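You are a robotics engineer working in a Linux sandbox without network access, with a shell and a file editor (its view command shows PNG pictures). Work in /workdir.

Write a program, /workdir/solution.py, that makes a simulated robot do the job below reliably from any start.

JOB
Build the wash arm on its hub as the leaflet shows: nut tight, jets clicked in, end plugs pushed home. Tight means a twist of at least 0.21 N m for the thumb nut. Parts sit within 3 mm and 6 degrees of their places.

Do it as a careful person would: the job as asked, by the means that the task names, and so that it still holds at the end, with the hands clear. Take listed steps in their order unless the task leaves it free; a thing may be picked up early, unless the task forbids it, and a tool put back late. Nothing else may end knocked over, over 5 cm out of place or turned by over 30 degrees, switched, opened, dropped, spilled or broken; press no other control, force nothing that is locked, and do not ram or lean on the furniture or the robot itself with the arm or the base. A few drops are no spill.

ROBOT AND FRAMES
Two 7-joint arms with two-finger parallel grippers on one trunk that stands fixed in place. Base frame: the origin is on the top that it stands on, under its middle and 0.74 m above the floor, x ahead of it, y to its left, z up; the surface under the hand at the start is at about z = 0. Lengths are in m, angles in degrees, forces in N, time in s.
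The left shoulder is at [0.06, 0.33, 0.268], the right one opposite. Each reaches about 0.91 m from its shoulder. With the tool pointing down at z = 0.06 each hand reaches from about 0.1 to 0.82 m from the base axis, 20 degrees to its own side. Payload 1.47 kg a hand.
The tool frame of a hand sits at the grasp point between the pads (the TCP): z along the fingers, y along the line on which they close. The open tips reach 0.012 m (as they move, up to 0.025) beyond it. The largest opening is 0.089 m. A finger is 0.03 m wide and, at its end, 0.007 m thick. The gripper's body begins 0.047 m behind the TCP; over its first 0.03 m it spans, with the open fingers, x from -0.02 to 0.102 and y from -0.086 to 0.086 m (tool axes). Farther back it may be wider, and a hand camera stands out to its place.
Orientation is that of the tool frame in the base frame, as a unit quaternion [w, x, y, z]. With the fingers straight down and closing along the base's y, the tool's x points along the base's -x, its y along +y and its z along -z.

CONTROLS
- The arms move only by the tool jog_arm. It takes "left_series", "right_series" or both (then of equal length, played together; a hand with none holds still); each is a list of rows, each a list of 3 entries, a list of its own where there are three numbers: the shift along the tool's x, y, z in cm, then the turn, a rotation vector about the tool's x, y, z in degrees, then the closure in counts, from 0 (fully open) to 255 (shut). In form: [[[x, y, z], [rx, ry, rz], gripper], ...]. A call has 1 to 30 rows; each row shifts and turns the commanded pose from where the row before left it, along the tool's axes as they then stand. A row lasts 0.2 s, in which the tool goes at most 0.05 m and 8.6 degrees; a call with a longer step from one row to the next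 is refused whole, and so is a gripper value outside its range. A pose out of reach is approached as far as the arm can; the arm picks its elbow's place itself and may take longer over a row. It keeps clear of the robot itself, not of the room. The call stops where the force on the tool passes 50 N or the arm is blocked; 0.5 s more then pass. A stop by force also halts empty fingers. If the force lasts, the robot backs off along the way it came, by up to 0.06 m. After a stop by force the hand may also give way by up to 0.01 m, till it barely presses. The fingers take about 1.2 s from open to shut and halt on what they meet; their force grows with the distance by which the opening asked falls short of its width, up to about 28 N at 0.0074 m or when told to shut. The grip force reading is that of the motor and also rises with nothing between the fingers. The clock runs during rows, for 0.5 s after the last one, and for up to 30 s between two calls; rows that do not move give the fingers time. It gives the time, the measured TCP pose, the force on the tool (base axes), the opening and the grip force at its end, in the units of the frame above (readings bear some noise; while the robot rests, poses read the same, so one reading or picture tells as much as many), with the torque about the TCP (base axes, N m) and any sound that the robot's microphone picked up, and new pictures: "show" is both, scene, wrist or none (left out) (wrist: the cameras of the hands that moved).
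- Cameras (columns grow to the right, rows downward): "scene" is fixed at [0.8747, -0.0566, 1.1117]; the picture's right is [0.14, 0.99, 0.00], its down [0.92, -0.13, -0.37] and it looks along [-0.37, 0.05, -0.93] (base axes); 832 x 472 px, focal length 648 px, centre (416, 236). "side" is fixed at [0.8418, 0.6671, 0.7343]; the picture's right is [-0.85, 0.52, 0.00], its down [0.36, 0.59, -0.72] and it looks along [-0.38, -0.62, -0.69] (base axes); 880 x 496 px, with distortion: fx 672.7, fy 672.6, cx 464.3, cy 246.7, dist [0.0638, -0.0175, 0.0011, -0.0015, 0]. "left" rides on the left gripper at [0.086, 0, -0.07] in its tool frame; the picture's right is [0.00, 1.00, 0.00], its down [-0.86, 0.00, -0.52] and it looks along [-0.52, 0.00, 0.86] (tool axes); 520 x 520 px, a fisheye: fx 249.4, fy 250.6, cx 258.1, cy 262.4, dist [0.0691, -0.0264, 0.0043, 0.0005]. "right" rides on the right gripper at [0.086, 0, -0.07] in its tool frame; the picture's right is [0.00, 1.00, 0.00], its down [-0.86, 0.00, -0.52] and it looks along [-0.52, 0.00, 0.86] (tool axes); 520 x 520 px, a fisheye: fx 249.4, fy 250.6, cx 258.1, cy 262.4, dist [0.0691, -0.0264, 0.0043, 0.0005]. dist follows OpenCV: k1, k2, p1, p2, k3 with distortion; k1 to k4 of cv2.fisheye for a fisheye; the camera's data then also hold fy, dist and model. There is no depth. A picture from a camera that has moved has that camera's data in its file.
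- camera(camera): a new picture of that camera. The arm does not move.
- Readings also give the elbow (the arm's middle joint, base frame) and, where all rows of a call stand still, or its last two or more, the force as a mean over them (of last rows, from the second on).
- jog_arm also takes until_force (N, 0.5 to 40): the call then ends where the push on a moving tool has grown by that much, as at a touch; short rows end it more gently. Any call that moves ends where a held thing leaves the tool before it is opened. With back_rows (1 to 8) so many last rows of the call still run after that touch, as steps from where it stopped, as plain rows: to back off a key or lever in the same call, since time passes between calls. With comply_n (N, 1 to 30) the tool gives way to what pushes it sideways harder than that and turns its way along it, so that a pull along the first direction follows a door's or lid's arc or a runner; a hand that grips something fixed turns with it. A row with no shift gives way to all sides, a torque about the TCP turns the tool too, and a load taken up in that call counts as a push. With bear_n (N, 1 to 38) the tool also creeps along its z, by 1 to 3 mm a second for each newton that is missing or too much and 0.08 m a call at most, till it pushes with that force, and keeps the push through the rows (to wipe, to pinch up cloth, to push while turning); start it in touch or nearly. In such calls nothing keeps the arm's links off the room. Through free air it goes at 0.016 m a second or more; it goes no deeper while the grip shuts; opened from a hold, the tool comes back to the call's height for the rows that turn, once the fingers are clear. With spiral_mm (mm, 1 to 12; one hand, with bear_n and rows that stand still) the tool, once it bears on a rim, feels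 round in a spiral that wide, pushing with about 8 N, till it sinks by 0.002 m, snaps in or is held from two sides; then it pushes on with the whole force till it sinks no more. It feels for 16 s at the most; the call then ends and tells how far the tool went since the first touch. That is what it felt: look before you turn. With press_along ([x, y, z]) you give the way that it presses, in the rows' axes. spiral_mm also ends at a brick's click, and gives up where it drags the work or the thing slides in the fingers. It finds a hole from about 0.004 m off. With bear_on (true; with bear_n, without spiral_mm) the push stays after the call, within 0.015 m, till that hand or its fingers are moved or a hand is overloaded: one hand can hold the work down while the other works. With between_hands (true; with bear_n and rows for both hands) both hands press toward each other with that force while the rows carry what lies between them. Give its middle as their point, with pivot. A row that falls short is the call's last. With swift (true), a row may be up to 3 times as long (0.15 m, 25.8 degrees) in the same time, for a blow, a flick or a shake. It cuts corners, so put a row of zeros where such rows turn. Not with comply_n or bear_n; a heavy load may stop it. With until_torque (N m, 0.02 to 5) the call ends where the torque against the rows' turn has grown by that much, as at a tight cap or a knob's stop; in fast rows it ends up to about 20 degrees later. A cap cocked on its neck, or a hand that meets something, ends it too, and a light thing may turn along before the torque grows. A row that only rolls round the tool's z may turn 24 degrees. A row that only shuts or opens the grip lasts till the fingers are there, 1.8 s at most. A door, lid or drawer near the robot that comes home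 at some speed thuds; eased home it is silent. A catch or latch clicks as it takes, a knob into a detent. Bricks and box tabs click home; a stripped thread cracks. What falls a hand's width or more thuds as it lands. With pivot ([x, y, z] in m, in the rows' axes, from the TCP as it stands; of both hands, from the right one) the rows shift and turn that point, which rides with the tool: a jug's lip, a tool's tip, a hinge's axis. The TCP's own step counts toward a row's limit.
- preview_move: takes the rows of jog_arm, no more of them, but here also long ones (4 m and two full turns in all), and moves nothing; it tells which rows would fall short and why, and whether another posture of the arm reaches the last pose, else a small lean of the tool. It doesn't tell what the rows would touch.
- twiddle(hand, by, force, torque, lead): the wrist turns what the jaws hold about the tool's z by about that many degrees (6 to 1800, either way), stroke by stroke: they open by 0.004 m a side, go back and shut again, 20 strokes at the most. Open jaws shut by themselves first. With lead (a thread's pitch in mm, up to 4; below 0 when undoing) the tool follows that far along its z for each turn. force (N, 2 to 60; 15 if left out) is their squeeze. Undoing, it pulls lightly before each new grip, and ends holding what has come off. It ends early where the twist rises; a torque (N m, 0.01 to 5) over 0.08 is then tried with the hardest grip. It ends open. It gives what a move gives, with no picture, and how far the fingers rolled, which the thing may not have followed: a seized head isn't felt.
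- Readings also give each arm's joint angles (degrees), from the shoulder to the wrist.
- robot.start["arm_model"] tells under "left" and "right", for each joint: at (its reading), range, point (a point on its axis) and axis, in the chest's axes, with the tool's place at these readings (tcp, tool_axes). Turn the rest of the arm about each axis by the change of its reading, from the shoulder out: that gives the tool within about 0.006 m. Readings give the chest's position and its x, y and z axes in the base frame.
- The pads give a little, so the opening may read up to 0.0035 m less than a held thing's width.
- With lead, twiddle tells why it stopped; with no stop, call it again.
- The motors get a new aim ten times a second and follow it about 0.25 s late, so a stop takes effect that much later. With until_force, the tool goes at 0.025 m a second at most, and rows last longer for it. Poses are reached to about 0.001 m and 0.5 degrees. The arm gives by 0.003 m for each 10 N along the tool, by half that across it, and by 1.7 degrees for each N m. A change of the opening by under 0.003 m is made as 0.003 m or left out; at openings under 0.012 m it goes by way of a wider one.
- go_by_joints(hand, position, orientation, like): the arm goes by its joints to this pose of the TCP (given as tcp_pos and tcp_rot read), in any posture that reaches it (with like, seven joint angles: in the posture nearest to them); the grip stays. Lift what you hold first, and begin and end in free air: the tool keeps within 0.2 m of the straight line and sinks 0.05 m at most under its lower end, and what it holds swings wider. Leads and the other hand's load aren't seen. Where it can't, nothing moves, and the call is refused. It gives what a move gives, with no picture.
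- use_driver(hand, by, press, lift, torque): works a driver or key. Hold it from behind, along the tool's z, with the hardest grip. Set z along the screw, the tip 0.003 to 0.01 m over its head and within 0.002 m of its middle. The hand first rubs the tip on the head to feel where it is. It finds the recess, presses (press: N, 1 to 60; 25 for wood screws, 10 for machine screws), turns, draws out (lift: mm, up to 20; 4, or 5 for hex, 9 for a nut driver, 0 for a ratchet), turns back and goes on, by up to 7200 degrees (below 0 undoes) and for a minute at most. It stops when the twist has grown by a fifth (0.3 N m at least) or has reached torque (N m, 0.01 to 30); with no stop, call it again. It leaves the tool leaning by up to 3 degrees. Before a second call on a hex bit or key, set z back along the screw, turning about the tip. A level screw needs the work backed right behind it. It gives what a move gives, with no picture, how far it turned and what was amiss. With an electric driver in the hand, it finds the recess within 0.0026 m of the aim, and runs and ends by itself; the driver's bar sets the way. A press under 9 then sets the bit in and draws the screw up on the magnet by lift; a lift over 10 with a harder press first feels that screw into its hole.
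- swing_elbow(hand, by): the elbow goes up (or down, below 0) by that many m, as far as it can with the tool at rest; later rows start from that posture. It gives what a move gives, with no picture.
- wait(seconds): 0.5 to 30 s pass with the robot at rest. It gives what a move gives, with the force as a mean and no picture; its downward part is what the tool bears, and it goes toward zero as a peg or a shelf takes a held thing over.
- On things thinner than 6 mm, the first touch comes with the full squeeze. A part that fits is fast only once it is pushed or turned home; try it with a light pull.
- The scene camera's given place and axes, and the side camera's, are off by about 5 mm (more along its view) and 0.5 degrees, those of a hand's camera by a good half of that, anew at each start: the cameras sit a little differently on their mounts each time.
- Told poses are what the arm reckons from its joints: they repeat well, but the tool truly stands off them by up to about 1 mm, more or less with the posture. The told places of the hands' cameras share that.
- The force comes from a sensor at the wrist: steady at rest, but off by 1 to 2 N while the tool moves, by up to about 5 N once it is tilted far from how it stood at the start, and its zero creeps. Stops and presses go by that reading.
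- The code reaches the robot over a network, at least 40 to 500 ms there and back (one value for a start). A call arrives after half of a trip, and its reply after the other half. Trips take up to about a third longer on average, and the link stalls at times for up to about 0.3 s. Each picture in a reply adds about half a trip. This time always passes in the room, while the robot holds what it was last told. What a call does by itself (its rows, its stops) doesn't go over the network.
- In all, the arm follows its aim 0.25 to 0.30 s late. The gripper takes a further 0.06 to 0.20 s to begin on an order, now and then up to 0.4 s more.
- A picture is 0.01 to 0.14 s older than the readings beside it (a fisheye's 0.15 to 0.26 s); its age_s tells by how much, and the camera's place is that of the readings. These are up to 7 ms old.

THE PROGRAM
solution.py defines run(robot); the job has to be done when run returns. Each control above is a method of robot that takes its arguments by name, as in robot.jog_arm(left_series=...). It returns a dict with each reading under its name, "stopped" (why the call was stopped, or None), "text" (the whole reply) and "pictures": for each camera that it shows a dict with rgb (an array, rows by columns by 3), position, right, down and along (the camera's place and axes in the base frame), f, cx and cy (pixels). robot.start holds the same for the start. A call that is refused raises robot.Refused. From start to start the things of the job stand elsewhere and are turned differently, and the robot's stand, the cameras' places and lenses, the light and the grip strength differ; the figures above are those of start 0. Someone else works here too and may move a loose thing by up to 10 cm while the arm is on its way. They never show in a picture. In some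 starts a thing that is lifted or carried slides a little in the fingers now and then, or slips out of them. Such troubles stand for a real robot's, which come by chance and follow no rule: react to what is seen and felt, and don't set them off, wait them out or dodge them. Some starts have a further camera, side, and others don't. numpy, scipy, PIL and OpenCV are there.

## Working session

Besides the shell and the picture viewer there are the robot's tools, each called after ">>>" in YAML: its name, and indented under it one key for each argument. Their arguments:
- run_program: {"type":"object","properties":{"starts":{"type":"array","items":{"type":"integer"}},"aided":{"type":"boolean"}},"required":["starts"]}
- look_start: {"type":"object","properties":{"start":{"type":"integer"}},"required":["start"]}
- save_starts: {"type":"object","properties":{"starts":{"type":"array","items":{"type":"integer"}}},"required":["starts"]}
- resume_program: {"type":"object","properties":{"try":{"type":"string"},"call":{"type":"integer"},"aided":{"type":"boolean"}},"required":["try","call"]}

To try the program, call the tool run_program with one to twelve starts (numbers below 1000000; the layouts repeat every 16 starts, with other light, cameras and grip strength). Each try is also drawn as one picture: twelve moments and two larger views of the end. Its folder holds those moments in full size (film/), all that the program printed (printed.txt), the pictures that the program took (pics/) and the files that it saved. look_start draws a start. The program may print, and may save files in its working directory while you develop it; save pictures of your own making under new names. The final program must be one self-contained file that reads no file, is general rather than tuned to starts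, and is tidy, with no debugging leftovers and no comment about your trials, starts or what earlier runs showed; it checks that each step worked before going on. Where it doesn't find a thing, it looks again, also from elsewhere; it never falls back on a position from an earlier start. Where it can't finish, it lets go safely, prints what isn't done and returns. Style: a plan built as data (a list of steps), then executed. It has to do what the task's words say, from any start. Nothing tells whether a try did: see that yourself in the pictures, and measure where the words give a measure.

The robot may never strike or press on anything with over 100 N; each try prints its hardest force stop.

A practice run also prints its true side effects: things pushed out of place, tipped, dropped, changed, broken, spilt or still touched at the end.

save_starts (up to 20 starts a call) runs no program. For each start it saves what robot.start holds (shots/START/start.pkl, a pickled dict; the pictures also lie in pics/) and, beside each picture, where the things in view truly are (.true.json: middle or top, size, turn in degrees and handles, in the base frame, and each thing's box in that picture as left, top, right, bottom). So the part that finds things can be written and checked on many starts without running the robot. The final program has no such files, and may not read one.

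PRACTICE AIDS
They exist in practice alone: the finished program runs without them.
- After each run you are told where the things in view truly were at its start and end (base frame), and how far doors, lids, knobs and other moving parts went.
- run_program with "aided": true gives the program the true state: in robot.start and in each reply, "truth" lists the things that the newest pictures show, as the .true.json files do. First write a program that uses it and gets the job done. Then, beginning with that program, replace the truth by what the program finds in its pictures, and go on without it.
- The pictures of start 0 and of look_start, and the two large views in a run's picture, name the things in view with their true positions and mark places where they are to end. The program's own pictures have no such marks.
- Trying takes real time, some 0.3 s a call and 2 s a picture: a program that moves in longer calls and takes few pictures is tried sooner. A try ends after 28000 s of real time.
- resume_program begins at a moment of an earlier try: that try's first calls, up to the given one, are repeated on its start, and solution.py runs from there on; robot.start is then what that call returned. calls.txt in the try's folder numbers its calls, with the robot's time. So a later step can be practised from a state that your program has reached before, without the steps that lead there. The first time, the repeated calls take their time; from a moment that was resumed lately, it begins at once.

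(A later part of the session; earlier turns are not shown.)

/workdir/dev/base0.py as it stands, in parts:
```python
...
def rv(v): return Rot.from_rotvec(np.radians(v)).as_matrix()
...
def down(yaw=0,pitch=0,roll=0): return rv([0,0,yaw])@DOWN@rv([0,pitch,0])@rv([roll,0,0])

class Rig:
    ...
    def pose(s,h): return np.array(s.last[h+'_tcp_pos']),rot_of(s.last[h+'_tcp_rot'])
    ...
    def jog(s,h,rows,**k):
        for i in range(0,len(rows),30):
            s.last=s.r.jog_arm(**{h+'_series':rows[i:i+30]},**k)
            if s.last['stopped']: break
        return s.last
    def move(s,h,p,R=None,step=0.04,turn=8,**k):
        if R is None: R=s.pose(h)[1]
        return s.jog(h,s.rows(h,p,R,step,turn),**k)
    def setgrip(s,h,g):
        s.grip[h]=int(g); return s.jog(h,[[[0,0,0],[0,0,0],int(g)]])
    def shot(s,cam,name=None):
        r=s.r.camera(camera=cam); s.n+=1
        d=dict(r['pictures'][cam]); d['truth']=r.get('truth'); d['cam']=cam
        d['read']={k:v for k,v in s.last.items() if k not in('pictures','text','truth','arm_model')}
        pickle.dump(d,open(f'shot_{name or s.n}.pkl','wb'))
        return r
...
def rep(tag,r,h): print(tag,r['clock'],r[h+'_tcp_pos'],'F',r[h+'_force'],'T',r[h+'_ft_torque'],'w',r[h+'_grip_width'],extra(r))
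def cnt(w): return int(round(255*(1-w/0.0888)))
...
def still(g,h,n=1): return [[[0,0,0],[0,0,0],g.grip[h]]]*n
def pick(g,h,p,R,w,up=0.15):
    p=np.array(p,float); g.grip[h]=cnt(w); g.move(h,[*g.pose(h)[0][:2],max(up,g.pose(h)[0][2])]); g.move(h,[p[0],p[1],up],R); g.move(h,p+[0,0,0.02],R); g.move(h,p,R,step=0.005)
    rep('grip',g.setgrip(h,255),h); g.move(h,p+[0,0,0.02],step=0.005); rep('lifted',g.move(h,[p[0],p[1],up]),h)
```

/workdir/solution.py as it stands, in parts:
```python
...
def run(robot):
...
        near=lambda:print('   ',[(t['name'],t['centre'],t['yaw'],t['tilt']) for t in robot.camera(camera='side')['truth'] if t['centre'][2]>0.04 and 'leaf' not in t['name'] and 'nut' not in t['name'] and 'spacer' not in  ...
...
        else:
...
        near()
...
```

View /workdir/tmp/a.png

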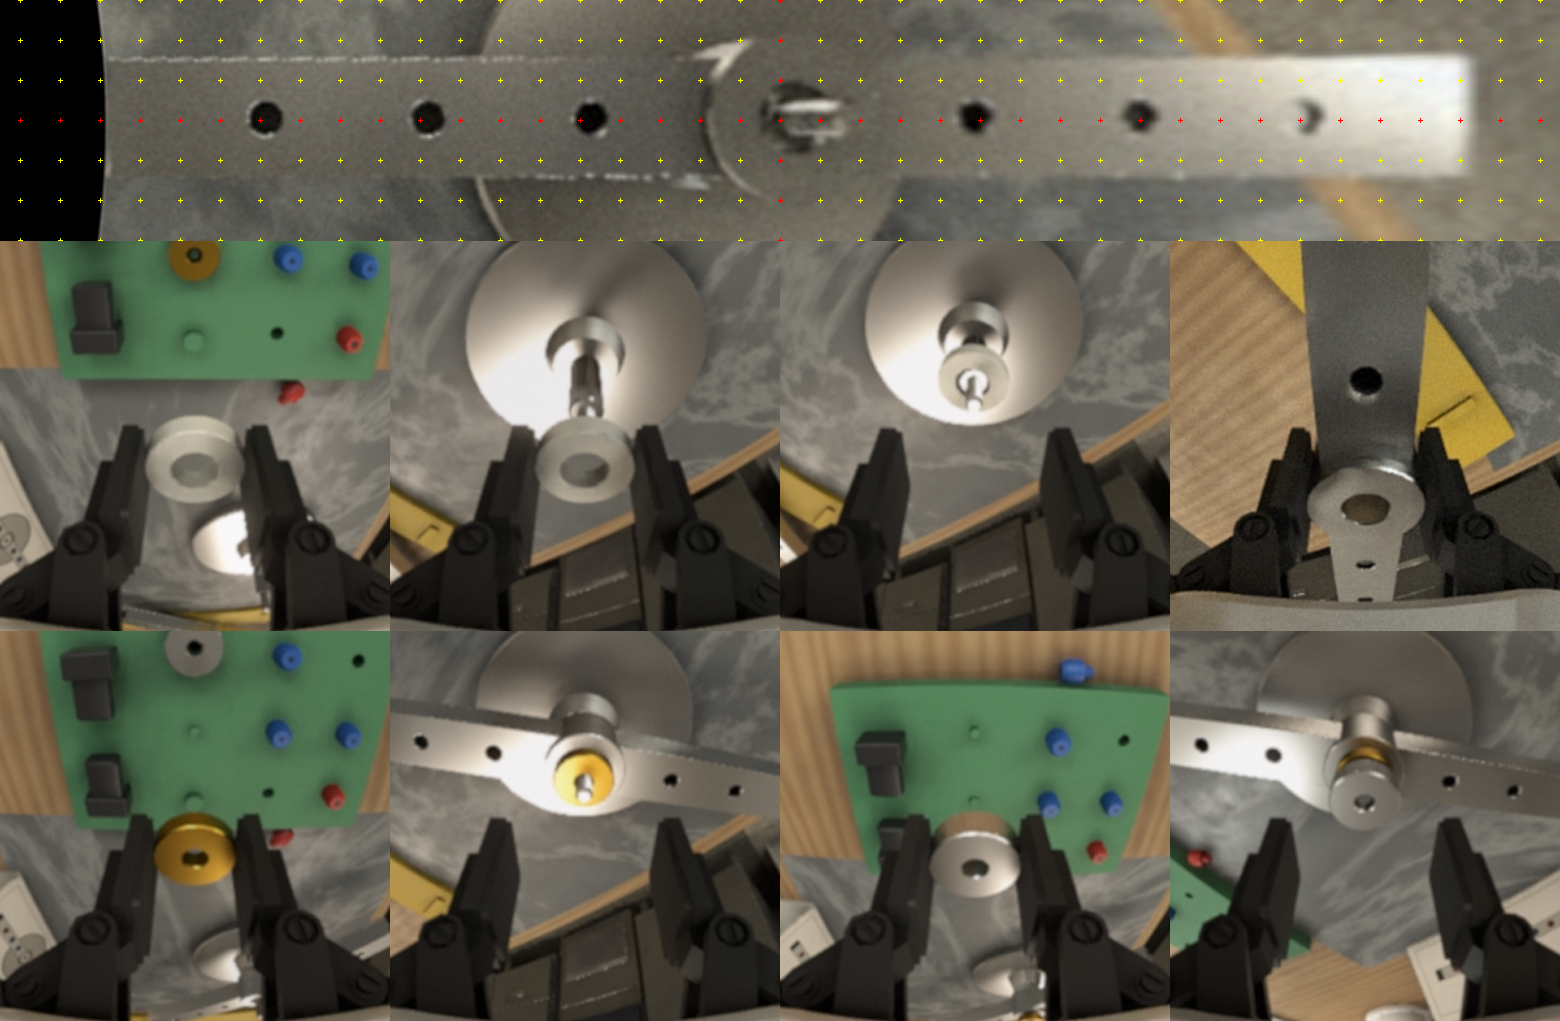

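```bash
cd /workdir
sed -i "s/^def extra(r): return ' | '.join(l for/def extra(r): return ' | '.join(l.replace(\"; the commanded pose now lies on the row's line, as far along as the tool got\",'').replace('the force on the tool changed by as much as was asked','TOUCH') for/; s/print('STOP',s.last\['stopped'\]); break/break/" dev/base0.py
cat > dev/e5.py <<'E'
def run(robot):
    g=Rig(robot); L,R='left','right'; g.last=robot.wait(seconds=0.5); g.grip[L]=cnt(0.05); t0=time.time()
    hub=np.array([0.5340,0.0225,0]); u=rv([0,0,40])@[1,0,0]
    for src,s,sp in (([0.565,0.33],0.048,0),([0.565,0.28],0.130,0),([0.515,0.33],-0.089,1)):
        pick(g,L,[*src,0.0455],down(-90),0.03)
        g.shot(L,'jetheld')
        p=hub+u*s+np.array([0.0015,-0.0015,0])*sp
        g.move(L,p+[0,0,0.15],down(-50)); g.move(L,p+[0,0,0.106],down(-50));  g.move(L,p+[0,0,0.105],down(-50)); g.shot(L,f'jetover{sp}')
        rep('jet down',g.move(L,p+[0,0,0.088],down(-50),step=0.0007,until_force=2.5),L)
        near=lambda:print('   ',[(t['name'],t['centre'],t['yaw'],t['tilt']) for t in robot.camera(camera='side')['truth'] if t['centre'][2]>0.04 and 'leaf' not in t['name'] and 'nut' not in t['name'] and 'spacer' not in t['name']])
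        if sp: rep('spiral',g.jog(L,still(g,L,5),bear_n=20,spiral_mm=4),L)
        else:
            for k in range(14):
                r=g.jog(L,[[[0,0,0.1],[0,0,0],255]]+still(g,L,2)); rep(' push',r,L)
                if r['left_force'][2]>22: break
        near()
        g.setgrip(L,cnt(0.03)); g.move(L,p+[0,0,0.15]); near(); print('real',time.time()-t0,g.last['clock'])
    g.shot(L,'jets')
E
cat dev/base0.py dev/e5.py > solution.py
```

```text
(no output)
```

>>> resume_program:
  try: "005_start4"
  call: 83
  aided: true

```text
start 4: the program ran to its end; ended at 399 s after 82 calls; force stops 0; side effects: none; picture: runs/006_start4/film.png
truly, at the start (base frame, m): wash arm hub middle [0.535, 0.021, 0.047], turned 169.0 degrees; bearing ring middle [0.46, 0.275, 0.023], turned 90.0 degrees; wash arm middle [0.498, -0.268, 0.026], turned 149.0 degrees; end plug middle [0.4, 0.295, 0.029], turned -90.0 degrees; end plug middle [0.4, 0.365, 0.029], turned 90.0 degrees; brass spacer middle [0.46, 0.33, 0.022], turned 90.0 degrees; blue jet middle [0.565, 0.33, 0.021], turned 90.0 degrees; blue jet middle [0.515, 0.33, 0.021], turned 90.0 degrees; red jet middle [0.565, 0.28, 0.021], turned 90.0 degrees; blue jet middle [0.515, 0.38, 0.021], turned 90.0 degrees; blue jet middle [0.526, 0.424, 0.008], turned -179.0 degrees; red jet middle [0.535, 0.227, 0.008], turned 50.0 degrees; thumb nut middle [0.46, 0.385, 0.027], turned 90.0 degrees; green drying board middle [0.48, 0.33, 0.013], turned 90.0 degrees; wash arm leaflet middle [0.183, -0.044, 0.133], turned 90.0 degrees; glass holder middle [0.26, 0.597, 0.035], turned 90.0 degrees
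truly, at the end (base frame, m): wash arm hub middle [0.534, 0.023, 0.047], turned 169.0 degrees; bearing ring middle [0.534, 0.022, 0.035], turned 136.0 degrees; wash arm middle [0.534, 0.023, 0.055], turned -143.0 degrees; end plug middle [0.4, 0.295, 0.029], turned -90.0 degrees; end plug middle [0.4, 0.365, 0.029], turned 90.0 degrees; brass spacer middle [0.534, 0.022, 0.076], turned 141.0 degrees; blue jet middle [0.573, 0.052, 0.07], turned 131.0 degrees; blue jet middle [0.468, -0.037, 0.077], turned 129.0 degrees; red jet middle [0.632, 0.104, 0.077], turned 132.0 degrees; blue jet middle [0.515, 0.38, 0.021], turned 90.0 degrees; blue jet middle [0.526, 0.424, 0.008], turned -179.0 degrees; red jet middle [0.535, 0.227, 0.008], turned 50.0 degrees; thumb nut middle [0.534, 0.023, 0.088], turned 117.0 degrees; yellow drying board middle [0.479, -0.253, 0.008], turned 99.0 degrees; wash arm leaflet middle [0.183, -0.044, 0.133], turned 90.0 degrees; green drying board middle [0.48, 0.33, 0.013], turned 90.0 degrees
.3, -0.3, 3.2] T [0.01, 0.06, 0.03] w 0.0161 
 push 342.0 [0.6338, 0.1059, 0.0979] F [0.4, 0.0, 4.5] T [0.0, 0.03, 0.02] w 0.0161 
 push 343.2 [0.6338, 0.1059, 0.0979] F [0.5, 0.0, 4.6] T [0.0, 0.04, 0.02] w 0.0161 
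 push 344.5 [0.634, 0.1057, 0.0978] F [0.3, -0.2, 6.1] T [0.04, 0.08, 0.02] w 0.0161 
 push 345.7 [0.6342, 0.1055, 0.0977] F [-0.7, -0.9, 7.4] T [0.02, 0.08, 0.02] w 0.0161 
 push 346.9 [0.6346, 0.105, 0.0977] F [-0.9, -1.0, 8.7] T [0.02, 0.1, 0.02] w 0.0161 
 push 348.2 [0.6346, 0.1049, 0.0976] F [-0.4, -0.7, 9.7] T [0.0, 0.07, 0.02] w 0.0161 
 push 349.4 [0.6348, 0.1047, 0.0976] F [-0.6, -0.8, 11.0] T [0.01, 0.09, 0.02] w 0.0161 
 push 350.6 [0.6352, 0.1042, 0.0973] F [-1.1, -0.9, 12.5] T [0.03, 0.09, 0.03] w 0.0161 
 push 351.9 [0.6355, 0.104, 0.0972] F [-0.7, -1.5, 13.3] T [0.01, 0.17, 0.03] w 0.0161 
 push 353.1 [0.6356, 0.1038, 0.0971] F [-1.5, -1.5, 14.6] T [0.0, 0.1, 0.03] w 0.0161 
 push 354.3 [0.636, 0.1033, 0.0973] F [-1.7, -1.4, 16.1] T [-0.02, 0.13, 0.02] w 0.0161 
 push 355.6 [0.6361, 0.1032, 0.0972] F [-1.5, -1.5, 15.8] T [-0.03, 0.14, 0.03] w 0.0161 
    [('wash arm hub', [0.534, 0.023, 0.047], 169.0, 0), ('wash arm', [0.534, 0.023, 0.055], -145.0, 2), ('blue jet', [0.574, 0.051, 0.069], 130.0, 2), ('red jet', [0.636, 0.103, 0.072], 130.0, 1)]
    [('wash arm hub', [0.534, 0.023, 0.047], 169.0, 0), ('wash arm', [0.534, 0.023, 0.055], -145.0, 0), ('blue jet', [0.573, 0.05, 0.07], 130.0, 0), ('red jet', [0.636, 0.103, 0.077], 130.0, 0)]
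real 139.05058932304382 358.9
grip 366.2 [0.5152, 0.3295, 0.0461] F [-0.3, -0.2, -0.1] T [0.02, -0.03, 0.03] w 0.0161 
lifted 369.7 [0.5149, 0.3292, 0.1503] F [0.0, -0.3, -0.3] T [0.03, 0.01, 0.02] w 0.0161 
jet down 378.4 [0.4679, -0.0366, 0.0998] F [0.2, -0.4, 0.8] T [0.04, 0.03, 0.02] w 0.0161 stopped in row 12 (left hand): TOUCH
spiral 395.6 [0.4681, -0.0376, 0.0996] F [-0.6, -2.1, 6.6] T [0.01, 0.03, 0.02] w 0.0161 the left tool went since the first touch: [-0.0005, -0.0003, -0.0002]
    [('wash arm hub', [0.534, 0.023, 0.047], 169.0, 0), ('wash arm', [0.534, 0.023, 0.055], -143.0, 2), ('blue jet', [0.572, 0.051, 0.072], 132.0, 2), ('blue jet', [0.468, -0.037, 0.075], 129.0, 0), ('red jet', [0.631, 0.104, 0.082], 132.0, 2)]
    [('wash arm hub', [0.534, 0.023, 0.047], 169.0, 0), ('wash arm', [0.534, 0.023, 0.055], -143.0, 0), ('blue jet', [0.573, 0.052, 0.07], 131.0, 0), ('blue jet', [0.468, -0.037, 0.077], 129.0, 0), ('red jet', [0.632, 0.104, 0.077], 132.0, 0)]
real 225.90621042251587 398.5
```

```bash
cd /workdir && cat $(ls -d runs/* | tail -1)/printed.txt | head -34
```

```text
grip 290.9 [0.5652, 0.3301, 0.0451] F [0.1, -0.5, 0.3] T [0.06, 0.01, 0.02] w 0.0161 
lifted 293.8 [0.5656, 0.3297, 0.151] F [-0.1, -0.3, -0.4] T [0.04, 0.0, 0.02] w 0.0161 
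jet down 300.8 [0.5705, 0.0531, 0.0994] F [0.1, -0.3, -0.2] T [0.03, 0.03, 0.02] w 0.0161 stopped in row 10 (left hand): TOUCH
 push 302.0 [0.5707, 0.0532, 0.0988] F [0.2, -0.2, -0.1] T [0.03, 0.04, 0.03] w 0.0161 
 push 303.3 [0.5707, 0.0534, 0.0977] F [-0.1, -0.3, 0.1] T [0.04, 0.0, 0.02] w 0.0161 
 push 304.6 [0.5707, 0.0534, 0.0968] F [0.1, -0.3, -0.1] T [0.04, 0.02, 0.02] w 0.0161 
 push 305.8 [0.5707, 0.0534, 0.0956] F [0.0, -0.2, -0.1] T [0.03, 0.02, 0.02] w 0.0161 
 push 307.0 [0.5708, 0.0534, 0.0946] F [-0.1, -0.4, -0.2] T [0.05, 0.0, 0.02] w 0.0161 
 push 308.3 [0.571, 0.0533, 0.0942] F [0.2, -0.4, 1.2] T [0.06, -0.01, 0.02] w 0.0161 
 push 309.5 [0.5709, 0.0534, 0.0938] F [0.2, 0.0, 1.8] T [0.03, 0.01, 0.02] w 0.0161 
 push 310.7 [0.5712, 0.0532, 0.0935] F [-0.1, 0.0, 3.6] T [0.02, 0.02, 0.02] w 0.0161 
 push 312.0 [0.5713, 0.0532, 0.0934] F [0.1, -0.1, 3.2] T [0.02, 0.03, 0.02] w 0.0161 
 push 313.2 [0.5714, 0.053, 0.0933] F [0.3, -0.1, 4.7] T [0.05, 0.04, 0.02] w 0.0161 
 push 314.4 [0.5719, 0.0526, 0.093] F [-0.2, 0.2, 6.3] T [0.04, 0.01, 0.02] w 0.0161 
 push 315.7 [0.5724, 0.0526, 0.0929] F [-0.5, -0.3, 7.4] T [0.03, 0.07, 0.02] w 0.0161 
 push 316.9 [0.5727, 0.0522, 0.0928] F [-0.4, -0.2, 8.7] T [0.01, 0.07, 0.02] w 0.0161 
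 push 318.1 [0.5728, 0.052, 0.0928] F [-1.0, 0.0, 10.1] T [0.01, 0.1, 0.02] w 0.0161 
    [('wash arm hub', [0.534, 0.023, 0.047], 169.0, 0), ('wash arm', [0.534, 0.023, 0.055], -143.0, 2), ('blue jet', [0.573, 0.052, 0.069], 130.0, 1)]
    [('wash arm hub', [0.534, 0.023, 0.047], 169.0, 0), ('wash arm', [0.533, 0.023, 0.055], -143.0, 0), ('blue jet', [0.572, 0.052, 0.07], 132.0, 0)]
real 67.7851071357727 321.4
grip 328.5 [0.5653, 0.2801, 0.0456] F [0.1, -0.1, -0.1] T [0.01, 0.04, 0.03] w 0.0161 
lifted 331.2 [0.5645, 0.2795, 0.1497] F [0.1, -0.3, -0.5] T [0.03, 0.03, 0.02] w 0.0161 
jet down 338.3 [0.6334, 0.1061, 0.0988] F [0.2, -0.3, 0.6] T [0.02, 0.06, 0.02] w 0.0161 stopped in row 11 (left hand): TOUCH
 push 339.5 [0.6336, 0.1061, 0.0986] F [0.5, 0.0, 1.8] T [-0.01, 0.05, 0.02] w 0.0161 
 push 340.8 [0.6339, 0.1058, 0.0983] F [0.3, -0.3, 3.2] T [0.01, 0.06, 0.03] w 0.0161 
 push 342.0 [0.6338, 0.1059, 0.0979] F [0.4, 0.0, 4.5] T [0.0, 0.03, 0.02] w 0.0161 
 push 343.2 [0.6338, 0.1059, 0.0979] F [0.5, 0.0, 4.6] T [0.0, 0.04, 0.02] w 0.0161 
 push 344.5 [0.634, 0.1057, 0.0978] F [0.3, -0.2, 6.1] T [0.04, 0.08, 0.02] w 0.0161 
 push 345.7 [0.6342, 0.1055, 0.0977] F [-0.7, -0.9, 7.4] T [0.02, 0.08, 0.02] w 0.0161 
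 push 346.9 [0.6346, 0.105, 0.0977] F [-0.9, -1.0, 8.7] T [0.02, 0.1, 0.02] w 0.0161 
 push 348.2 [0.6346, 0.1049, 0.0976] F [-0.4, -0.7, 9.7] T [0.0, 0.07, 0.02] w 0.0161 
 push 349.4 [0.6348, 0.1047, 0.0976] F [-0.6, -0.8, 11.0] T [0.01, 0.09, 0.02] w 0.0161 
 push 350.6 [0.6352, 0.1042, 0.0973] F [-1.1, -0.9, 12.5] T [0.03, 0.09, 0.03] w 0.0161 
 push 351.9 [0.6355, 0.104, 0.0972] F [-0.7, -1.5, 13.3] T [0.01, 0.17, 0.03] w 0.0161 
```

```bash
cd /workdir
cat > dev/e6.py <<'E'
def run(robot):
    g=Rig(robot); L,R='left','right'; robot.camera(camera='side'); t0=time.time(); g.last=robot.wait(seconds=5); g.grip[L]=cnt(0.05); print('wait 5',time.time()-t0)
    hub=np.array([0.5340,0.0225,0]); u=rv([0,0,40])@[1,0,0]
    def near(): print('   ',round(time.time()-t0),[(t['name'],t['centre'],t['yaw'],t['tilt']) for t in g.last['truth'] if t['centre'][2]>0.04 and 'leaf' not in t['name'] and 'nut' not in t['name'] and 'spacer' not in t['name']])
    def arm():
        t=[t for t in robot.camera(camera='side')['truth'] if t['name']=='wash arm'][0]; return np.array([*t['centre'][:2],0]),t['yaw']+180
    pick(g,L,[0.4,0.365+0.021+0.003,0.0455],down(-90),0.045)
    g.shot(L,'plugheld')
    z=np.array([0,0,0.0455+0.026]); Rp=down(-140)
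    g.move(L,hub+u*0.225+[0,0,0.15],Rp); g.move(L,hub+u*0.225+z,Rp);  g.move(L,hub+u*0.220+z,Rp); g.shot(L,'plugat'); near()
    rep('plug',g.move(L,hub+u*0.185+z,Rp,step=0.001,until_force=4),L); near()
    for f in (6,9,12):
        rep(f'bear {f}',g.jog(L,still(g,L,6),bear_n=f,press_along=[-1,0,0]),L); near()
    g.shot(L,'plugin')
    g.setgrip(L,cnt(0.05)); g.move(L,g.pose(L)[0]+[0,0,0.08]); near()
    pick(g,L,[0.565,0.33,0.0455],down(-90),0.03)
    hub,yaw=arm(); u=rv([0,0,yaw])@[1,0,0]
    p=hub+u*0.048
    g.move(L,p+[0,0,0.15],down(-50)); g.move(L,p+[0,0,0.106],down(-50));  g.move(L,p+[0,0,0.105],down(-50))
    rep('jet down',g.move(L,p+[0,0,0.088],down(-50),step=0.0007,until_force=5),L); near()
    for f in (8,12,16,20,25,30,36):
        rep(f'bear {f}',g.jog(L,still(g,L,5),bear_n=f),L); near()
    g.setgrip(L,cnt(0.03)); g.move(L,p+[0,0,0.15]); near()
E
cat dev/base0.py dev/e6.py > solution.py
```

```text
(no output)
```

>>> resume_program:
  try: "005_start4"
  call: 83
  aided: true

```text
start 4: the program ran to its end; ended at 352 s after 42 calls; force stops 0; side effects: none; picture: runs/007_start4/film.png
truly, at the start (base frame, m): wash arm hub middle [0.535, 0.021, 0.047], turned 169.0 degrees; bearing ring middle [0.46, 0.275, 0.023], turned 90.0 degrees; wash arm middle [0.498, -0.268, 0.026], turned 149.0 degrees; end plug middle [0.4, 0.295, 0.029], turned -90.0 degrees; end plug middle [0.4, 0.365, 0.029], turned 90.0 degrees; brass spacer middle [0.46, 0.33, 0.022], turned 90.0 degrees; blue jet middle [0.565, 0.33, 0.021], turned 90.0 degrees; blue jet middle [0.515, 0.33, 0.021], turned 90.0 degrees; red jet middle [0.565, 0.28, 0.021], turned 90.0 degrees; blue jet middle [0.515, 0.38, 0.021], turned 90.0 degrees; blue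 jet middle [0.526, 0.424, 0.008], turned -179.0 degrees; red jet middle [0.535, 0.227, 0.008], turned 50.0 degrees; thumb nut middle [0.46, 0.385, 0.027], turned 90.0 degrees; green drying board middle [0.48, 0.33, 0.013], turned 90.0 degrees; wash arm leaflet middle [0.183, -0.044, 0.133], turned 90.0 degrees; glass holder middle [0.26, 0.597, 0.035], turned 90.0 degrees
truly, at the end (base frame, m): wash arm hub middle [0.534, 0.023, 0.047], turned 169.0 degrees; wash arm middle [0.533, 0.022, 0.055], turned -146.0 degrees; end plug middle [0.4, 0.295, 0.029], turned -90.0 degrees; end plug middle [0.685, 0.123, 0.055], turned 34.0 degrees; brass spacer middle [0.534, 0.022, 0.076], turned 141.0 degrees; blue jet middle [0.573, 0.049, 0.069], turned 130.0 degrees; blue jet middle [0.515, 0.33, 0.021], turned 90.0 degrees; red jet middle [0.565, 0.28, 0.021], turned 90.0 degrees; blue jet middle [0.515, 0.38, 0.021], turned 90.0 degrees; blue jet middle [0.526, 0.424, 0.008], turned -179.0 degrees; red jet middle [0.535, 0.227, 0.008], turned 50.0 degrees; thumb nut middle [0.534, 0.023, 0.088], turned 117.0 degrees; yellow drying board middle [0.479, -0.253, 0.008], turned 99.0 degrees; green drying board middle [0.48, 0.33, 0.013], turned 90.0 degrees; wash arm leaflet middle [0.183, -0.044, 0.133], turned 90.0 degrees
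05, 0.02, 0.02] w 0.0161 stopped in row 21 (left hand): TOUCH
    112 [('wash arm hub', [0.534, 0.023, 0.047], 169.0, 0), ('wash arm', [0.533, 0.023, 0.055], -139.0, 1), ('end plug', [0.671, 0.142, 0.053], 41.0, 0), ('blue jet', [0.57, 0.054, 0.07], 130.0, 0)]
bear 8 338.8 [0.571, 0.0531, 0.0937] F [1.2, 0.7, 7.2] T [0.06, 0.09, 0.02] w 0.0161 
    118 [('wash arm hub', [0.534, 0.023, 0.047], 169.0, 0), ('wash arm', [0.534, 0.023, 0.055], -140.0, 2), ('end plug', [0.674, 0.139, 0.05], 40.0, 1), ('blue jet', [0.571, 0.053, 0.069], 130.0, 0)]
bear 12 340.5 [0.5718, 0.0523, 0.0936] F [-1.5, 2.1, 13.3] T [0.09, 0.19, 0.01] w 0.0161 
    122 [('wash arm hub', [0.534, 0.023, 0.047], 169.0, 0), ('wash arm', [0.534, 0.023, 0.055], -141.0, 2), ('end plug', [0.676, 0.137, 0.05], 39.0, 1), ('blue jet', [0.572, 0.052, 0.069], 130.0, 0)]
bear 16 342.1 [0.5723, 0.0518, 0.0935] F [-1.4, 1.2, 15.5] T [0.07, 0.14, 0.01] w 0.0161 
    127 [('wash arm hub', [0.534, 0.023, 0.047], 169.0, 0), ('wash arm', [0.534, 0.023, 0.055], -142.0, 2), ('end plug', [0.678, 0.134, 0.05], 38.0, 1), ('blue jet', [0.572, 0.052, 0.069], 130.0, 0)]
bear 20 343.8 [0.5726, 0.0513, 0.0931] F [-2.4, 1.7, 19.3] T [0.08, 0.09, 0.01] w 0.0161 
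    131 [('wash arm hub', [0.534, 0.023, 0.047], 169.0, 0), ('wash arm', [0.534, 0.023, 0.055], -143.0, 2), ('end plug', [0.68, 0.131, 0.05], 37.0, 1), ('blue jet', [0.573, 0.051, 0.069], 130.0, 1)]
bear 25 345.4 [0.5733, 0.0504, 0.0918] F [-3.7, 2.7, 24.8] T [0.05, 0.21, 0.0] w 0.0161 heard: snap
    137 [('wash arm hub', [0.534, 0.023, 0.047], 169.0, 0), ('wash arm', [0.534, 0.023, 0.055], -145.0, 2), ('end plug', [0.682, 0.128, 0.049], 36.0, 1), ('blue jet', [0.573, 0.051, 0.068], 130.0, 2)]
bear 30 347.0 [0.5742, 0.0496, 0.0909] F [-4.1, 2.9, 29.2] T [0.0, 0.23, -0.03] w 0.0161 
    142 [('wash arm hub', [0.534, 0.023, 0.047], 169.0, 0), ('wash arm', [0.534, 0.023, 0.055], -146.0, 2), ('end plug', [0.685, 0.124, 0.049], 34.0, 1), ('blue jet', [0.574, 0.05, 0.068], 129.0, 2)]
bear 36 348.6 [0.5749, 0.0487, 0.0905] F [-6.4, 2.8, 35.3] T [0.05, 0.38, -0.07] w 0.0161 
    148 [('wash arm hub', [0.534, 0.023, 0.047], 169.0, 0), ('wash arm', [0.534, 0.023, 0.055], -147.0, 2), ('end plug', [0.687, 0.121, 0.049], 33.0, 1), ('blue jet', [0.575, 0.049, 0.068], 129.0, 2)]
    158 [('wash arm hub', [0.534, 0.023, 0.047], 169.0, 0), ('wash arm', [0.533, 0.022, 0.055], -146.0, 0), ('end plug', [0.685, 0.123, 0.055], 34.0, 1), ('blue jet', [0.573, 0.049, 0.069], 130.0, 0)]
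```

```bash
cd /workdir && cat $(ls -d runs/* | tail -1)/printed.txt | head -20
```

```text
wait 5 5.860154151916504
grip 295.0 [0.3999, 0.3885, 0.046] F [-0.2, -0.2, 0.1] T [0.02, 0.0, 0.02] w 0.03 
lifted 297.6 [0.3997, 0.3892, 0.1497] F [0.2, -0.1, -0.3] T [0.02, 0.03, 0.02] w 0.03 
    34 [('wash arm hub', [0.534, 0.023, 0.047], 169.0, 0), ('wash arm', [0.534, 0.023, 0.055], -140.0, 0), ('end plug', [0.685, 0.149, 0.054], 41.0, 0)]
plug 307.1 [0.6956, 0.1584, 0.0721] F [-0.3, -0.6, -0.5] T [0.05, 0.02, 0.0] w 0.03 stopped in row 14 (left hand): TOUCH
    45 [('wash arm hub', [0.534, 0.023, 0.047], 169.0, 0), ('wash arm', [0.534, 0.022, 0.055], -140.0, 0), ('end plug', [0.677, 0.143, 0.055], 41.0, 0)]
bear 6 308.9 [0.6938, 0.1588, 0.0729] F [4.4, 3.6, -0.8] T [0.07, -0.09, 0.02] w 0.03 
    52 [('wash arm hub', [0.534, 0.023, 0.047], 169.0, 0), ('wash arm', [0.534, 0.022, 0.055], -140.0, 0), ('end plug', [0.675, 0.143, 0.055], 41.0, 0)]
bear 9 310.7 [0.6917, 0.1583, 0.0731] F [6.4, 4.8, -1.1] T [0.15, -0.09, 0.02] w 0.03 
    60 [('wash arm hub', [0.534, 0.023, 0.047], 169.0, 0), ('wash arm', [0.534, 0.022, 0.055], -139.0, 0), ('end plug', [0.673, 0.143, 0.056], 41.0, 1)]
bear 12 312.5 [0.6896, 0.1567, 0.0733] F [8.2, 6.6, -1.3] T [0.16, -0.14, 0.02] w 0.03 
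    66 [('wash arm hub', [0.534, 0.023, 0.047], 169.0, 0), ('wash arm', [0.533, 0.022, 0.055], -139.0, 0), ('end plug', [0.671, 0.141, 0.056], 41.0, 1)]
    74 [('wash arm hub', [0.534, 0.023, 0.047], 169.0, 0), ('wash arm', [0.533, 0.022, 0.055], -139.0, 0), ('end plug', [0.671, 0.141, 0.055], 41.0, 1)]
grip 325.3 [0.5651, 0.3298, 0.0453] F [0.1, -0.4, 0.1] T [0.04, 0.03, 0.02] w 0.0161 
lifted 328.2 [0.5638, 0.3305, 0.1496] F [0.1, -0.2, -0.5] T [0.02, 0.02, 0.02] w 0.0161 
jet down 337.2 [0.5696, 0.0538, 0.0943] F [1.0, 0.1, 1.6] T [0.05, 0.02, 0.02] w 0.0161 stopped in row 21 (left hand): TOUCH
    112 [('wash arm hub', [0.534, 0.023, 0.047], 169.0, 0), ('wash arm', [0.533, 0.023, 0.055], -139.0, 1), ('end plug', [0.671, 0.142, 0.053], 41.0, 0), ('blue jet', [0.57, 0.054, 0.07], 130.0, 0)]
bear 8 338.8 [0.571, 0.0531, 0.0937] F [1.2, 0.7, 7.2] T [0.06, 0.09, 0.02] w 0.0161 
    118 [('wash arm hub', [0.534, 0.023, 0.047], 169.0, 0), ('wash arm', [0.534, 0.023, 0.055], -140.0, 2), ('end plug', [0.674, 0.139, 0.05], 40.0, 1), ('blue jet', [0.571, 0.053, 0.069], 130.0, 0)]
bear 12 340.5 [0.5718, 0.0523, 0.0936] F [-1.5, 2.1, 13.3] T [0.09, 0.19, 0.01] w 0.0161 
```

```bash
cd /workdir
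cat > dev/e7.py <<'E'
def run(robot):
    g=Rig(robot); L,R='left','right'; t0=time.time()
    T={}
    for t in robot.start['truth']: T.setdefault(t['name'],[]).append(t)
    hub=np.array([*T['wash arm hub'][0]['centre'][:2],0]); arm=np.array([*T['wash arm'][0]['centre'][:2],0])
    b=np.array([0.43,-0.22,0]) if hub[1]<-0.3 else np.array([.48,.23,0]) if np.mean([t['centre'][1] for t in T['end plug']])<0.28 else np.array([.48,.33,0])
    W=R if b[1]<0 else L
    def shot(h,p,Rm,name):
        rows=g.rows(h,p,Rm)+still(g,h,2)
        g.jog(h,rows); g.shot(h,name)
    def calviews(h,c):
        for i,(yaw,z) in enumerate(((0,0.13),(-70,0.16),(-140,0.125),(-210,0.14)) if h==R else ((-50,0.13),(20,0.16),(90,0.125),(160,0.14))):
            Rm=down(yaw); shot(h,c+[0,0,z]-Rm[:,0]*0.04,Rm,f'hub{h[0]}{i}')
        g.move(h,c+[0,0,0.2],down(-100 if h==R else 80)); g.move(h,c+[0,0,0.2],down(0))
    def boardviews(h):
        shot(h,b+[0.06,-0.06,0.19],down(0),'sv0'); shot(h,b+[0.11,0.06,0.19],down(0),'sv1')
        k=0
        for j,y in enumerate((0.1,0,-0.1)):
            for x in (0.19,0.11,0.03,-0.05)[::1 if j%2==0 else -1]:
                shot(h,b+[x,y,0.07],down(0),f'r{k:02d}'); k+=1
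        g.move(h,g.pose(h)[0]+[0,0,0.1])
    if W==R: g.move(L,[0.35,0.25,0.3])
    d=arm-[0.06,-0.33,0]; a=np.degrees(np.arctan2(d[1],d[0])); d/=np.linalg.norm(d); n=np.cross([0,0,1],d)
    g.move(R,arm+[0,0,0.2]-d*0.05,down(a))
    shot(R,arm+[0,0,0.12]+0.05*n,down(a),'arm0'); shot(R,arm+[0,0,0.12]-0.05*n,down(a),'arm1'); shot(R,arm+[0,0,0.08],down(a),'arm2')
    g.move(R,arm+[0,0,0.2]-d*0.1,down(a))
    if W==L:
        boardviews(L); calviews(L,hub); g.move(L,[0.35,0.35,0.3])
    for c in robot.start['pictures']:
        if c in('scene','side'): g.shot(c,c)
    g.move(R,hub+[0,0,0.2],down(0)); calviews(R,hub)
    if W==R: boardviews(R)
    print('real',t0,time.time()-t0)
E
cat dev/base0.py dev/e7.py > solution.py
```

```text
(no output)
```

>>> run_program:
  starts: [2,3,7,12]
  aided: true

```text
start 2: the program ran to its end; ended at 78 s after 61 calls; force stops 0; side effects: none; picture: runs/008_start2/film.png
truly, at the start (base frame, m): wash arm hub middle [0.539, -0.129, 0.047], turned -32.0 degrees; bearing ring middle [0.529, 0.17, 0.023], turned -67.0 degrees; wash arm middle [0.527, -0.401, 0.025], turned 52.0 degrees; end plug middle [0.4, 0.195, 0.029], turned -90.0 degrees; end plug middle [0.4, 0.265, 0.029], turned 90.0 degrees; brass spacer middle [0.516, 0.324, 0.014], turned -150.0 degrees; blue jet middle [0.348, 0.3, 0.008], turned -37.0 degrees; blue jet middle [0.608, 0.225, 0.008], turned 46.0 degrees; red jet middle [0.611, 0.134, 0.008], turned -74.0 degrees; blue jet middle [0.611, 0.299, 0.008], turned -4.0 degrees; blue jet middle [0.565, 0.28, 0.021], turned 90.0 degrees; red jet middle [0.604, 0.178, 0.008], turned -84.0 degrees; thumb nut middle [0.512, 0.27, 0.027], turned 169.0 degrees; wash arm leaflet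 middle [0.184, -0.017, 0.133], turned 84.0 degrees; blue saucer middle [0.38, 0.5, 0.018], turned 90.0 degrees; green drying board middle [0.48, 0.23, 0.013], turned 90.0 degrees
truly, at the end (base frame, m): wash arm hub middle [0.539, -0.129, 0.047], turned -32.0 degrees; bearing ring middle [0.529, 0.17, 0.023], turned -67.0 degrees; wash arm middle [0.527, -0.401, 0.025], turned 52.0 degrees; end plug middle [0.4, 0.195, 0.029], turned -90.0 degrees; end plug middle [0.4, 0.265, 0.029], turned 90.0 degrees; brass spacer middle [0.516, 0.324, 0.014], turned -150.0 degrees; blue jet middle [0.348, 0.3, 0.008], turned -37.0 degrees; blue jet middle [0.608, 0.225, 0.008], turned 46.0 degrees; red jet middle [0.611, 0.134, 0.008], turned -74.0 degrees; blue jet middle [0.611, 0.299, 0.008], turned -4.0 degrees; blue jet middle [0.565, 0.28, 0.021], turned 90.0 degrees; red jet middle [0.604, 0.178, 0.008], turned -84.0 degrees; thumb nut middle [0.512, 0.27, 0.027], turned 169.0 degrees; yellow drying board middle [0.471, -0.36, 0.008], turned 93.0 degrees; glass holder middle [0.26, 0.497, 0.035], turned 90.0 degrees; blue saucer middle [0.38, 0.5, 0.018], turned 90.0 degrees
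real 1798716240.9113336 110.77663826942444

start 3: the program ran to its end; ended at 50 s after 51 calls; force stops 0; side effects: none; picture: runs/008_start3/film.png
truly, at the start (base frame, m): wash arm hub middle [0.442, -0.502, 0.047], turned 78.0 degrees; bearing ring middle [0.416, -0.3, 0.023], turned -156.0 degrees; wash arm middle [0.485, -0.861, 0.025], turned 80.0 degrees; end plug middle [0.35, -0.255, 0.029], turned -90.0 degrees; end plug middle [0.35, -0.185, 0.029], turned 90.0 degrees; brass spacer middle [0.471, -0.312, 0.015], turned -76.0 degrees; blue jet middle [0.515, -0.22, 0.021], turned 90.0 degrees; blue jet middle [0.465, -0.22, 0.021], turned 90.0 degrees; red jet middle [0.556, -0.295, 0.011], turned -77.0 degrees; blue jet middle [0.559, -0.15, 0.008], turned 66.0 degrees; blue jet middle [0.515, -0.17, 0.021], turned 90.0 degrees; red jet middle [0.527, -0.319, 0.008], turned -76.0 degrees; thumb nut middle [0.37, -0.122, 0.013], turned 73.0 degrees; blue saucer middle [0.33, 0.05, 0.018], turned 90.0 degrees; green drying board middle [0.43, -0.22, 0.013], turned 90.0 degrees; glass holder middle [0.21, 0.047, 0.035], turned 90.0 degrees
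truly, at the end (base frame, m): wash arm hub middle [0.442, -0.502, 0.047], turned 78.0 degrees; bearing ring middle [0.416, -0.3, 0.023], turned -156.0 degrees; wash arm middle [0.485, -0.861, 0.025], turned 80.0 degrees; end plug middle [0.35, -0.255, 0.029], turned -90.0 degrees; end plug middle [0.35, -0.185, 0.029], turned 90.0 degrees; brass spacer middle [0.471, -0.312, 0.015], turned -76.0 degrees; blue jet middle [0.515, -0.22, 0.021], turned 90.0 degrees; blue jet middle [0.465, -0.22, 0.021], turned 90.0 degrees; red jet middle [0.556, -0.295, 0.011], turned -77.0 degrees; blue jet middle [0.559, -0.15, 0.008], turned 66.0 degrees; blue jet middle [0.515, -0.17, 0.021], turned 90.0 degrees; red jet middle [0.527, -0.319, 0.008], turned -76.0 degrees; thumb nut middle [0.37, -0.122, 0.013], turned 73.0 degrees; green drying board middle [0.43, -0.22, 0.013], turned 90.0 degrees; red napkin middle [0.482, 0.227, 0.028], its own corners [[0.503, 0.197, 0.001], [0.484, 0.351, 0.001], [0.386, 0.163, 0.027], [0.468, 0.078, 0.009]], 21% lying open; blue saucer middle [0.33, 0.05, 0.018], turned 90.0 degrees
real 1798716240.3184793 80.65318512916565

start 7: the program ran to its end; ended at 72 s after 61 calls; force stops 0; side effects: none; picture: runs/008_start7/film.png
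truly, at the start (base frame, m): wash arm hub middle [0.462, 0.073, 0.047], turned -141.0 degrees; bearing ring middle [0.46, 0.275, 0.023], turned 90.0 degrees; wash arm middle [0.406, -0.283, 0.026], turned 116.0 degrees; end plug middle [0.4, 0.295, 0.029], turned -90.0 degrees; end plug middle [0.4, 0.365, 0.029], turned 90.0 degrees; brass spacer middle [0.603, 0.359, 0.014], turned 141.0 degrees; blue jet middle [0.511, 0.229, 0.008], turned 143.0 degrees; blue jet middle [0.515, 0.33, 0.021], turned 90.0 degrees; red jet middle [0.563, 0.236, 0.008], turned -4.0 degrees; blue jet middle [0.368, 0.427, 0.008], turned 73.0 degrees; blue jet middle [0.612, 0.425, 0.008], turned 6.0 degrees; red jet middle [0.515, 0.28, 0.021], turned 90.0 degrees; thumb nut middle [0.481, 0.458, 0.009], turned -131.0 degrees; yellow drying board middle [0.476, -0.269, 0.008], turned 99.0 degrees; green drying board middle [0.48, 0.33, 0.013], turned 90.0 degrees; blue saucer middle [0.38, 0.6, 0.018], turned 90.0 degrees
truly, at the end (base frame, m): wash arm hub middle [0.462, 0.073, 0.047], turned -141.0 degrees; bearing ring middle [0.46, 0.275, 0.023], turned 90.0 degrees; wash arm middle [0.406, -0.283, 0.026], turned 116.0 degrees; end plug middle [0.4, 0.295, 0.029], turned -90.0 degrees; end plug middle [0.4, 0.365, 0.029], turned 90.0 degrees; brass spacer middle [0.603, 0.359, 0.014], turned 141.0 degrees; blue jet middle [0.511, 0.229, 0.008], turned 143.0 degrees; blue jet middle [0.515, 0.33, 0.021], turned 90.0 degrees; red jet middle [0.563, 0.236, 0.008], turned -4.0 degrees; blue jet middle [0.368, 0.427, 0.008], turned 73.0 degrees; blue jet middle [0.612, 0.425, 0.008], turned 6.0 degrees; red jet middle [0.515, 0.28, 0.021], turned 90.0 degrees; thumb nut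 middle [0.481, 0.458, 0.009], turned -131.0 degrees; green drying board middle [0.48, 0.33, 0.013], turned 90.0 degrees; wash arm leaflet middle [0.159, 0.016, 0.133], turned 89.0 degrees; glass holder middle [0.26, 0.597, 0.035], turned 90.0 degrees
real 1798716239.8108108 109.89325499534607

start 12: the program ran to its end; ended at 75 s after 61 calls; force stops 0; side effects: none; picture: runs/008_start12/film.png
truly, at the start (base frame, m): wash arm hub middle [0.432, -0.05, 0.047], turned -136.0 degrees; bearing ring middle [0.462, 0.133, 0.014], turned 71.0 degrees; wash arm middle [0.536, -0.403, 0.026], turned -78.0 degrees; end plug middle [0.4, 0.195, 0.029], turned -90.0 degrees; end plug middle [0.4, 0.265, 0.029], turned 90.0 degrees; brass spacer middle [0.402, 0.324, 0.013], turned 12.0 degrees; blue jet middle [0.589, 0.327, 0.008], turned 36.0 degrees; blue jet middle [0.515, 0.23, 0.021], turned 90.0 degrees; red jet middle [0.607, 0.179, 0.008], turned 6.0 degrees; blue jet middle [0.488, 0.333, 0.008], turned -77.0 degrees; blue jet middle [0.565, 0.28, 0.021], turned 90.0 degrees; red jet middle [0.53, 0.132, 0.008], turned 165.0 degrees; thumb nut middle [0.46, 0.285, 0.027], turned 90.0 degrees; blue saucer middle [0.38, 0.5, 0.018], turned 90.0 degrees; glass holder middle [0.26, 0.497, 0.035], turned 90.0 degrees; white serving board middle [0.285, 0.5, 0.005], turned 90.0 degrees
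truly, at the end (base frame, m): wash arm hub middle [0.432, -0.05, 0.047], turned -136.0 degrees; bearing ring middle [0.462, 0.133, 0.014], turned 71.0 degrees; wash arm middle [0.536, -0.403, 0.026], turned -78.0 degrees; end plug middle [0.4, 0.195, 0.029], turned -90.0 degrees; end plug middle [0.4, 0.265, 0.029], turned 90.0 degrees; brass spacer middle [0.402, 0.324, 0.013], turned 12.0 degrees; blue jet middle [0.589, 0.327, 0.008], turned 36.0 degrees; blue jet middle [0.515, 0.23, 0.021], turned 90.0 degrees; red jet middle [0.607, 0.179, 0.008], turned 6.0 degrees; blue jet middle [0.488, 0.333, 0.008], turned -77.0 degrees; blue jet middle [0.565, 0.28, 0.021], turned 90.0 degrees; red jet middle [0.53, 0.132, 0.008], turned 165.0 degrees; thumb nut middle [0.46, 0.285, 0.027], turned 90.0 degrees; wash arm leaflet middle [0.185, -0.005, 0.133], turned 77.0 degrees; blue saucer middle [0.38, 0.5, 0.018], turned 90.0 degrees; glass holder middle [0.26, 0.497, 0.035], turned 90.0 degrees
real 1798716239.8109808 117.29735803604126
```

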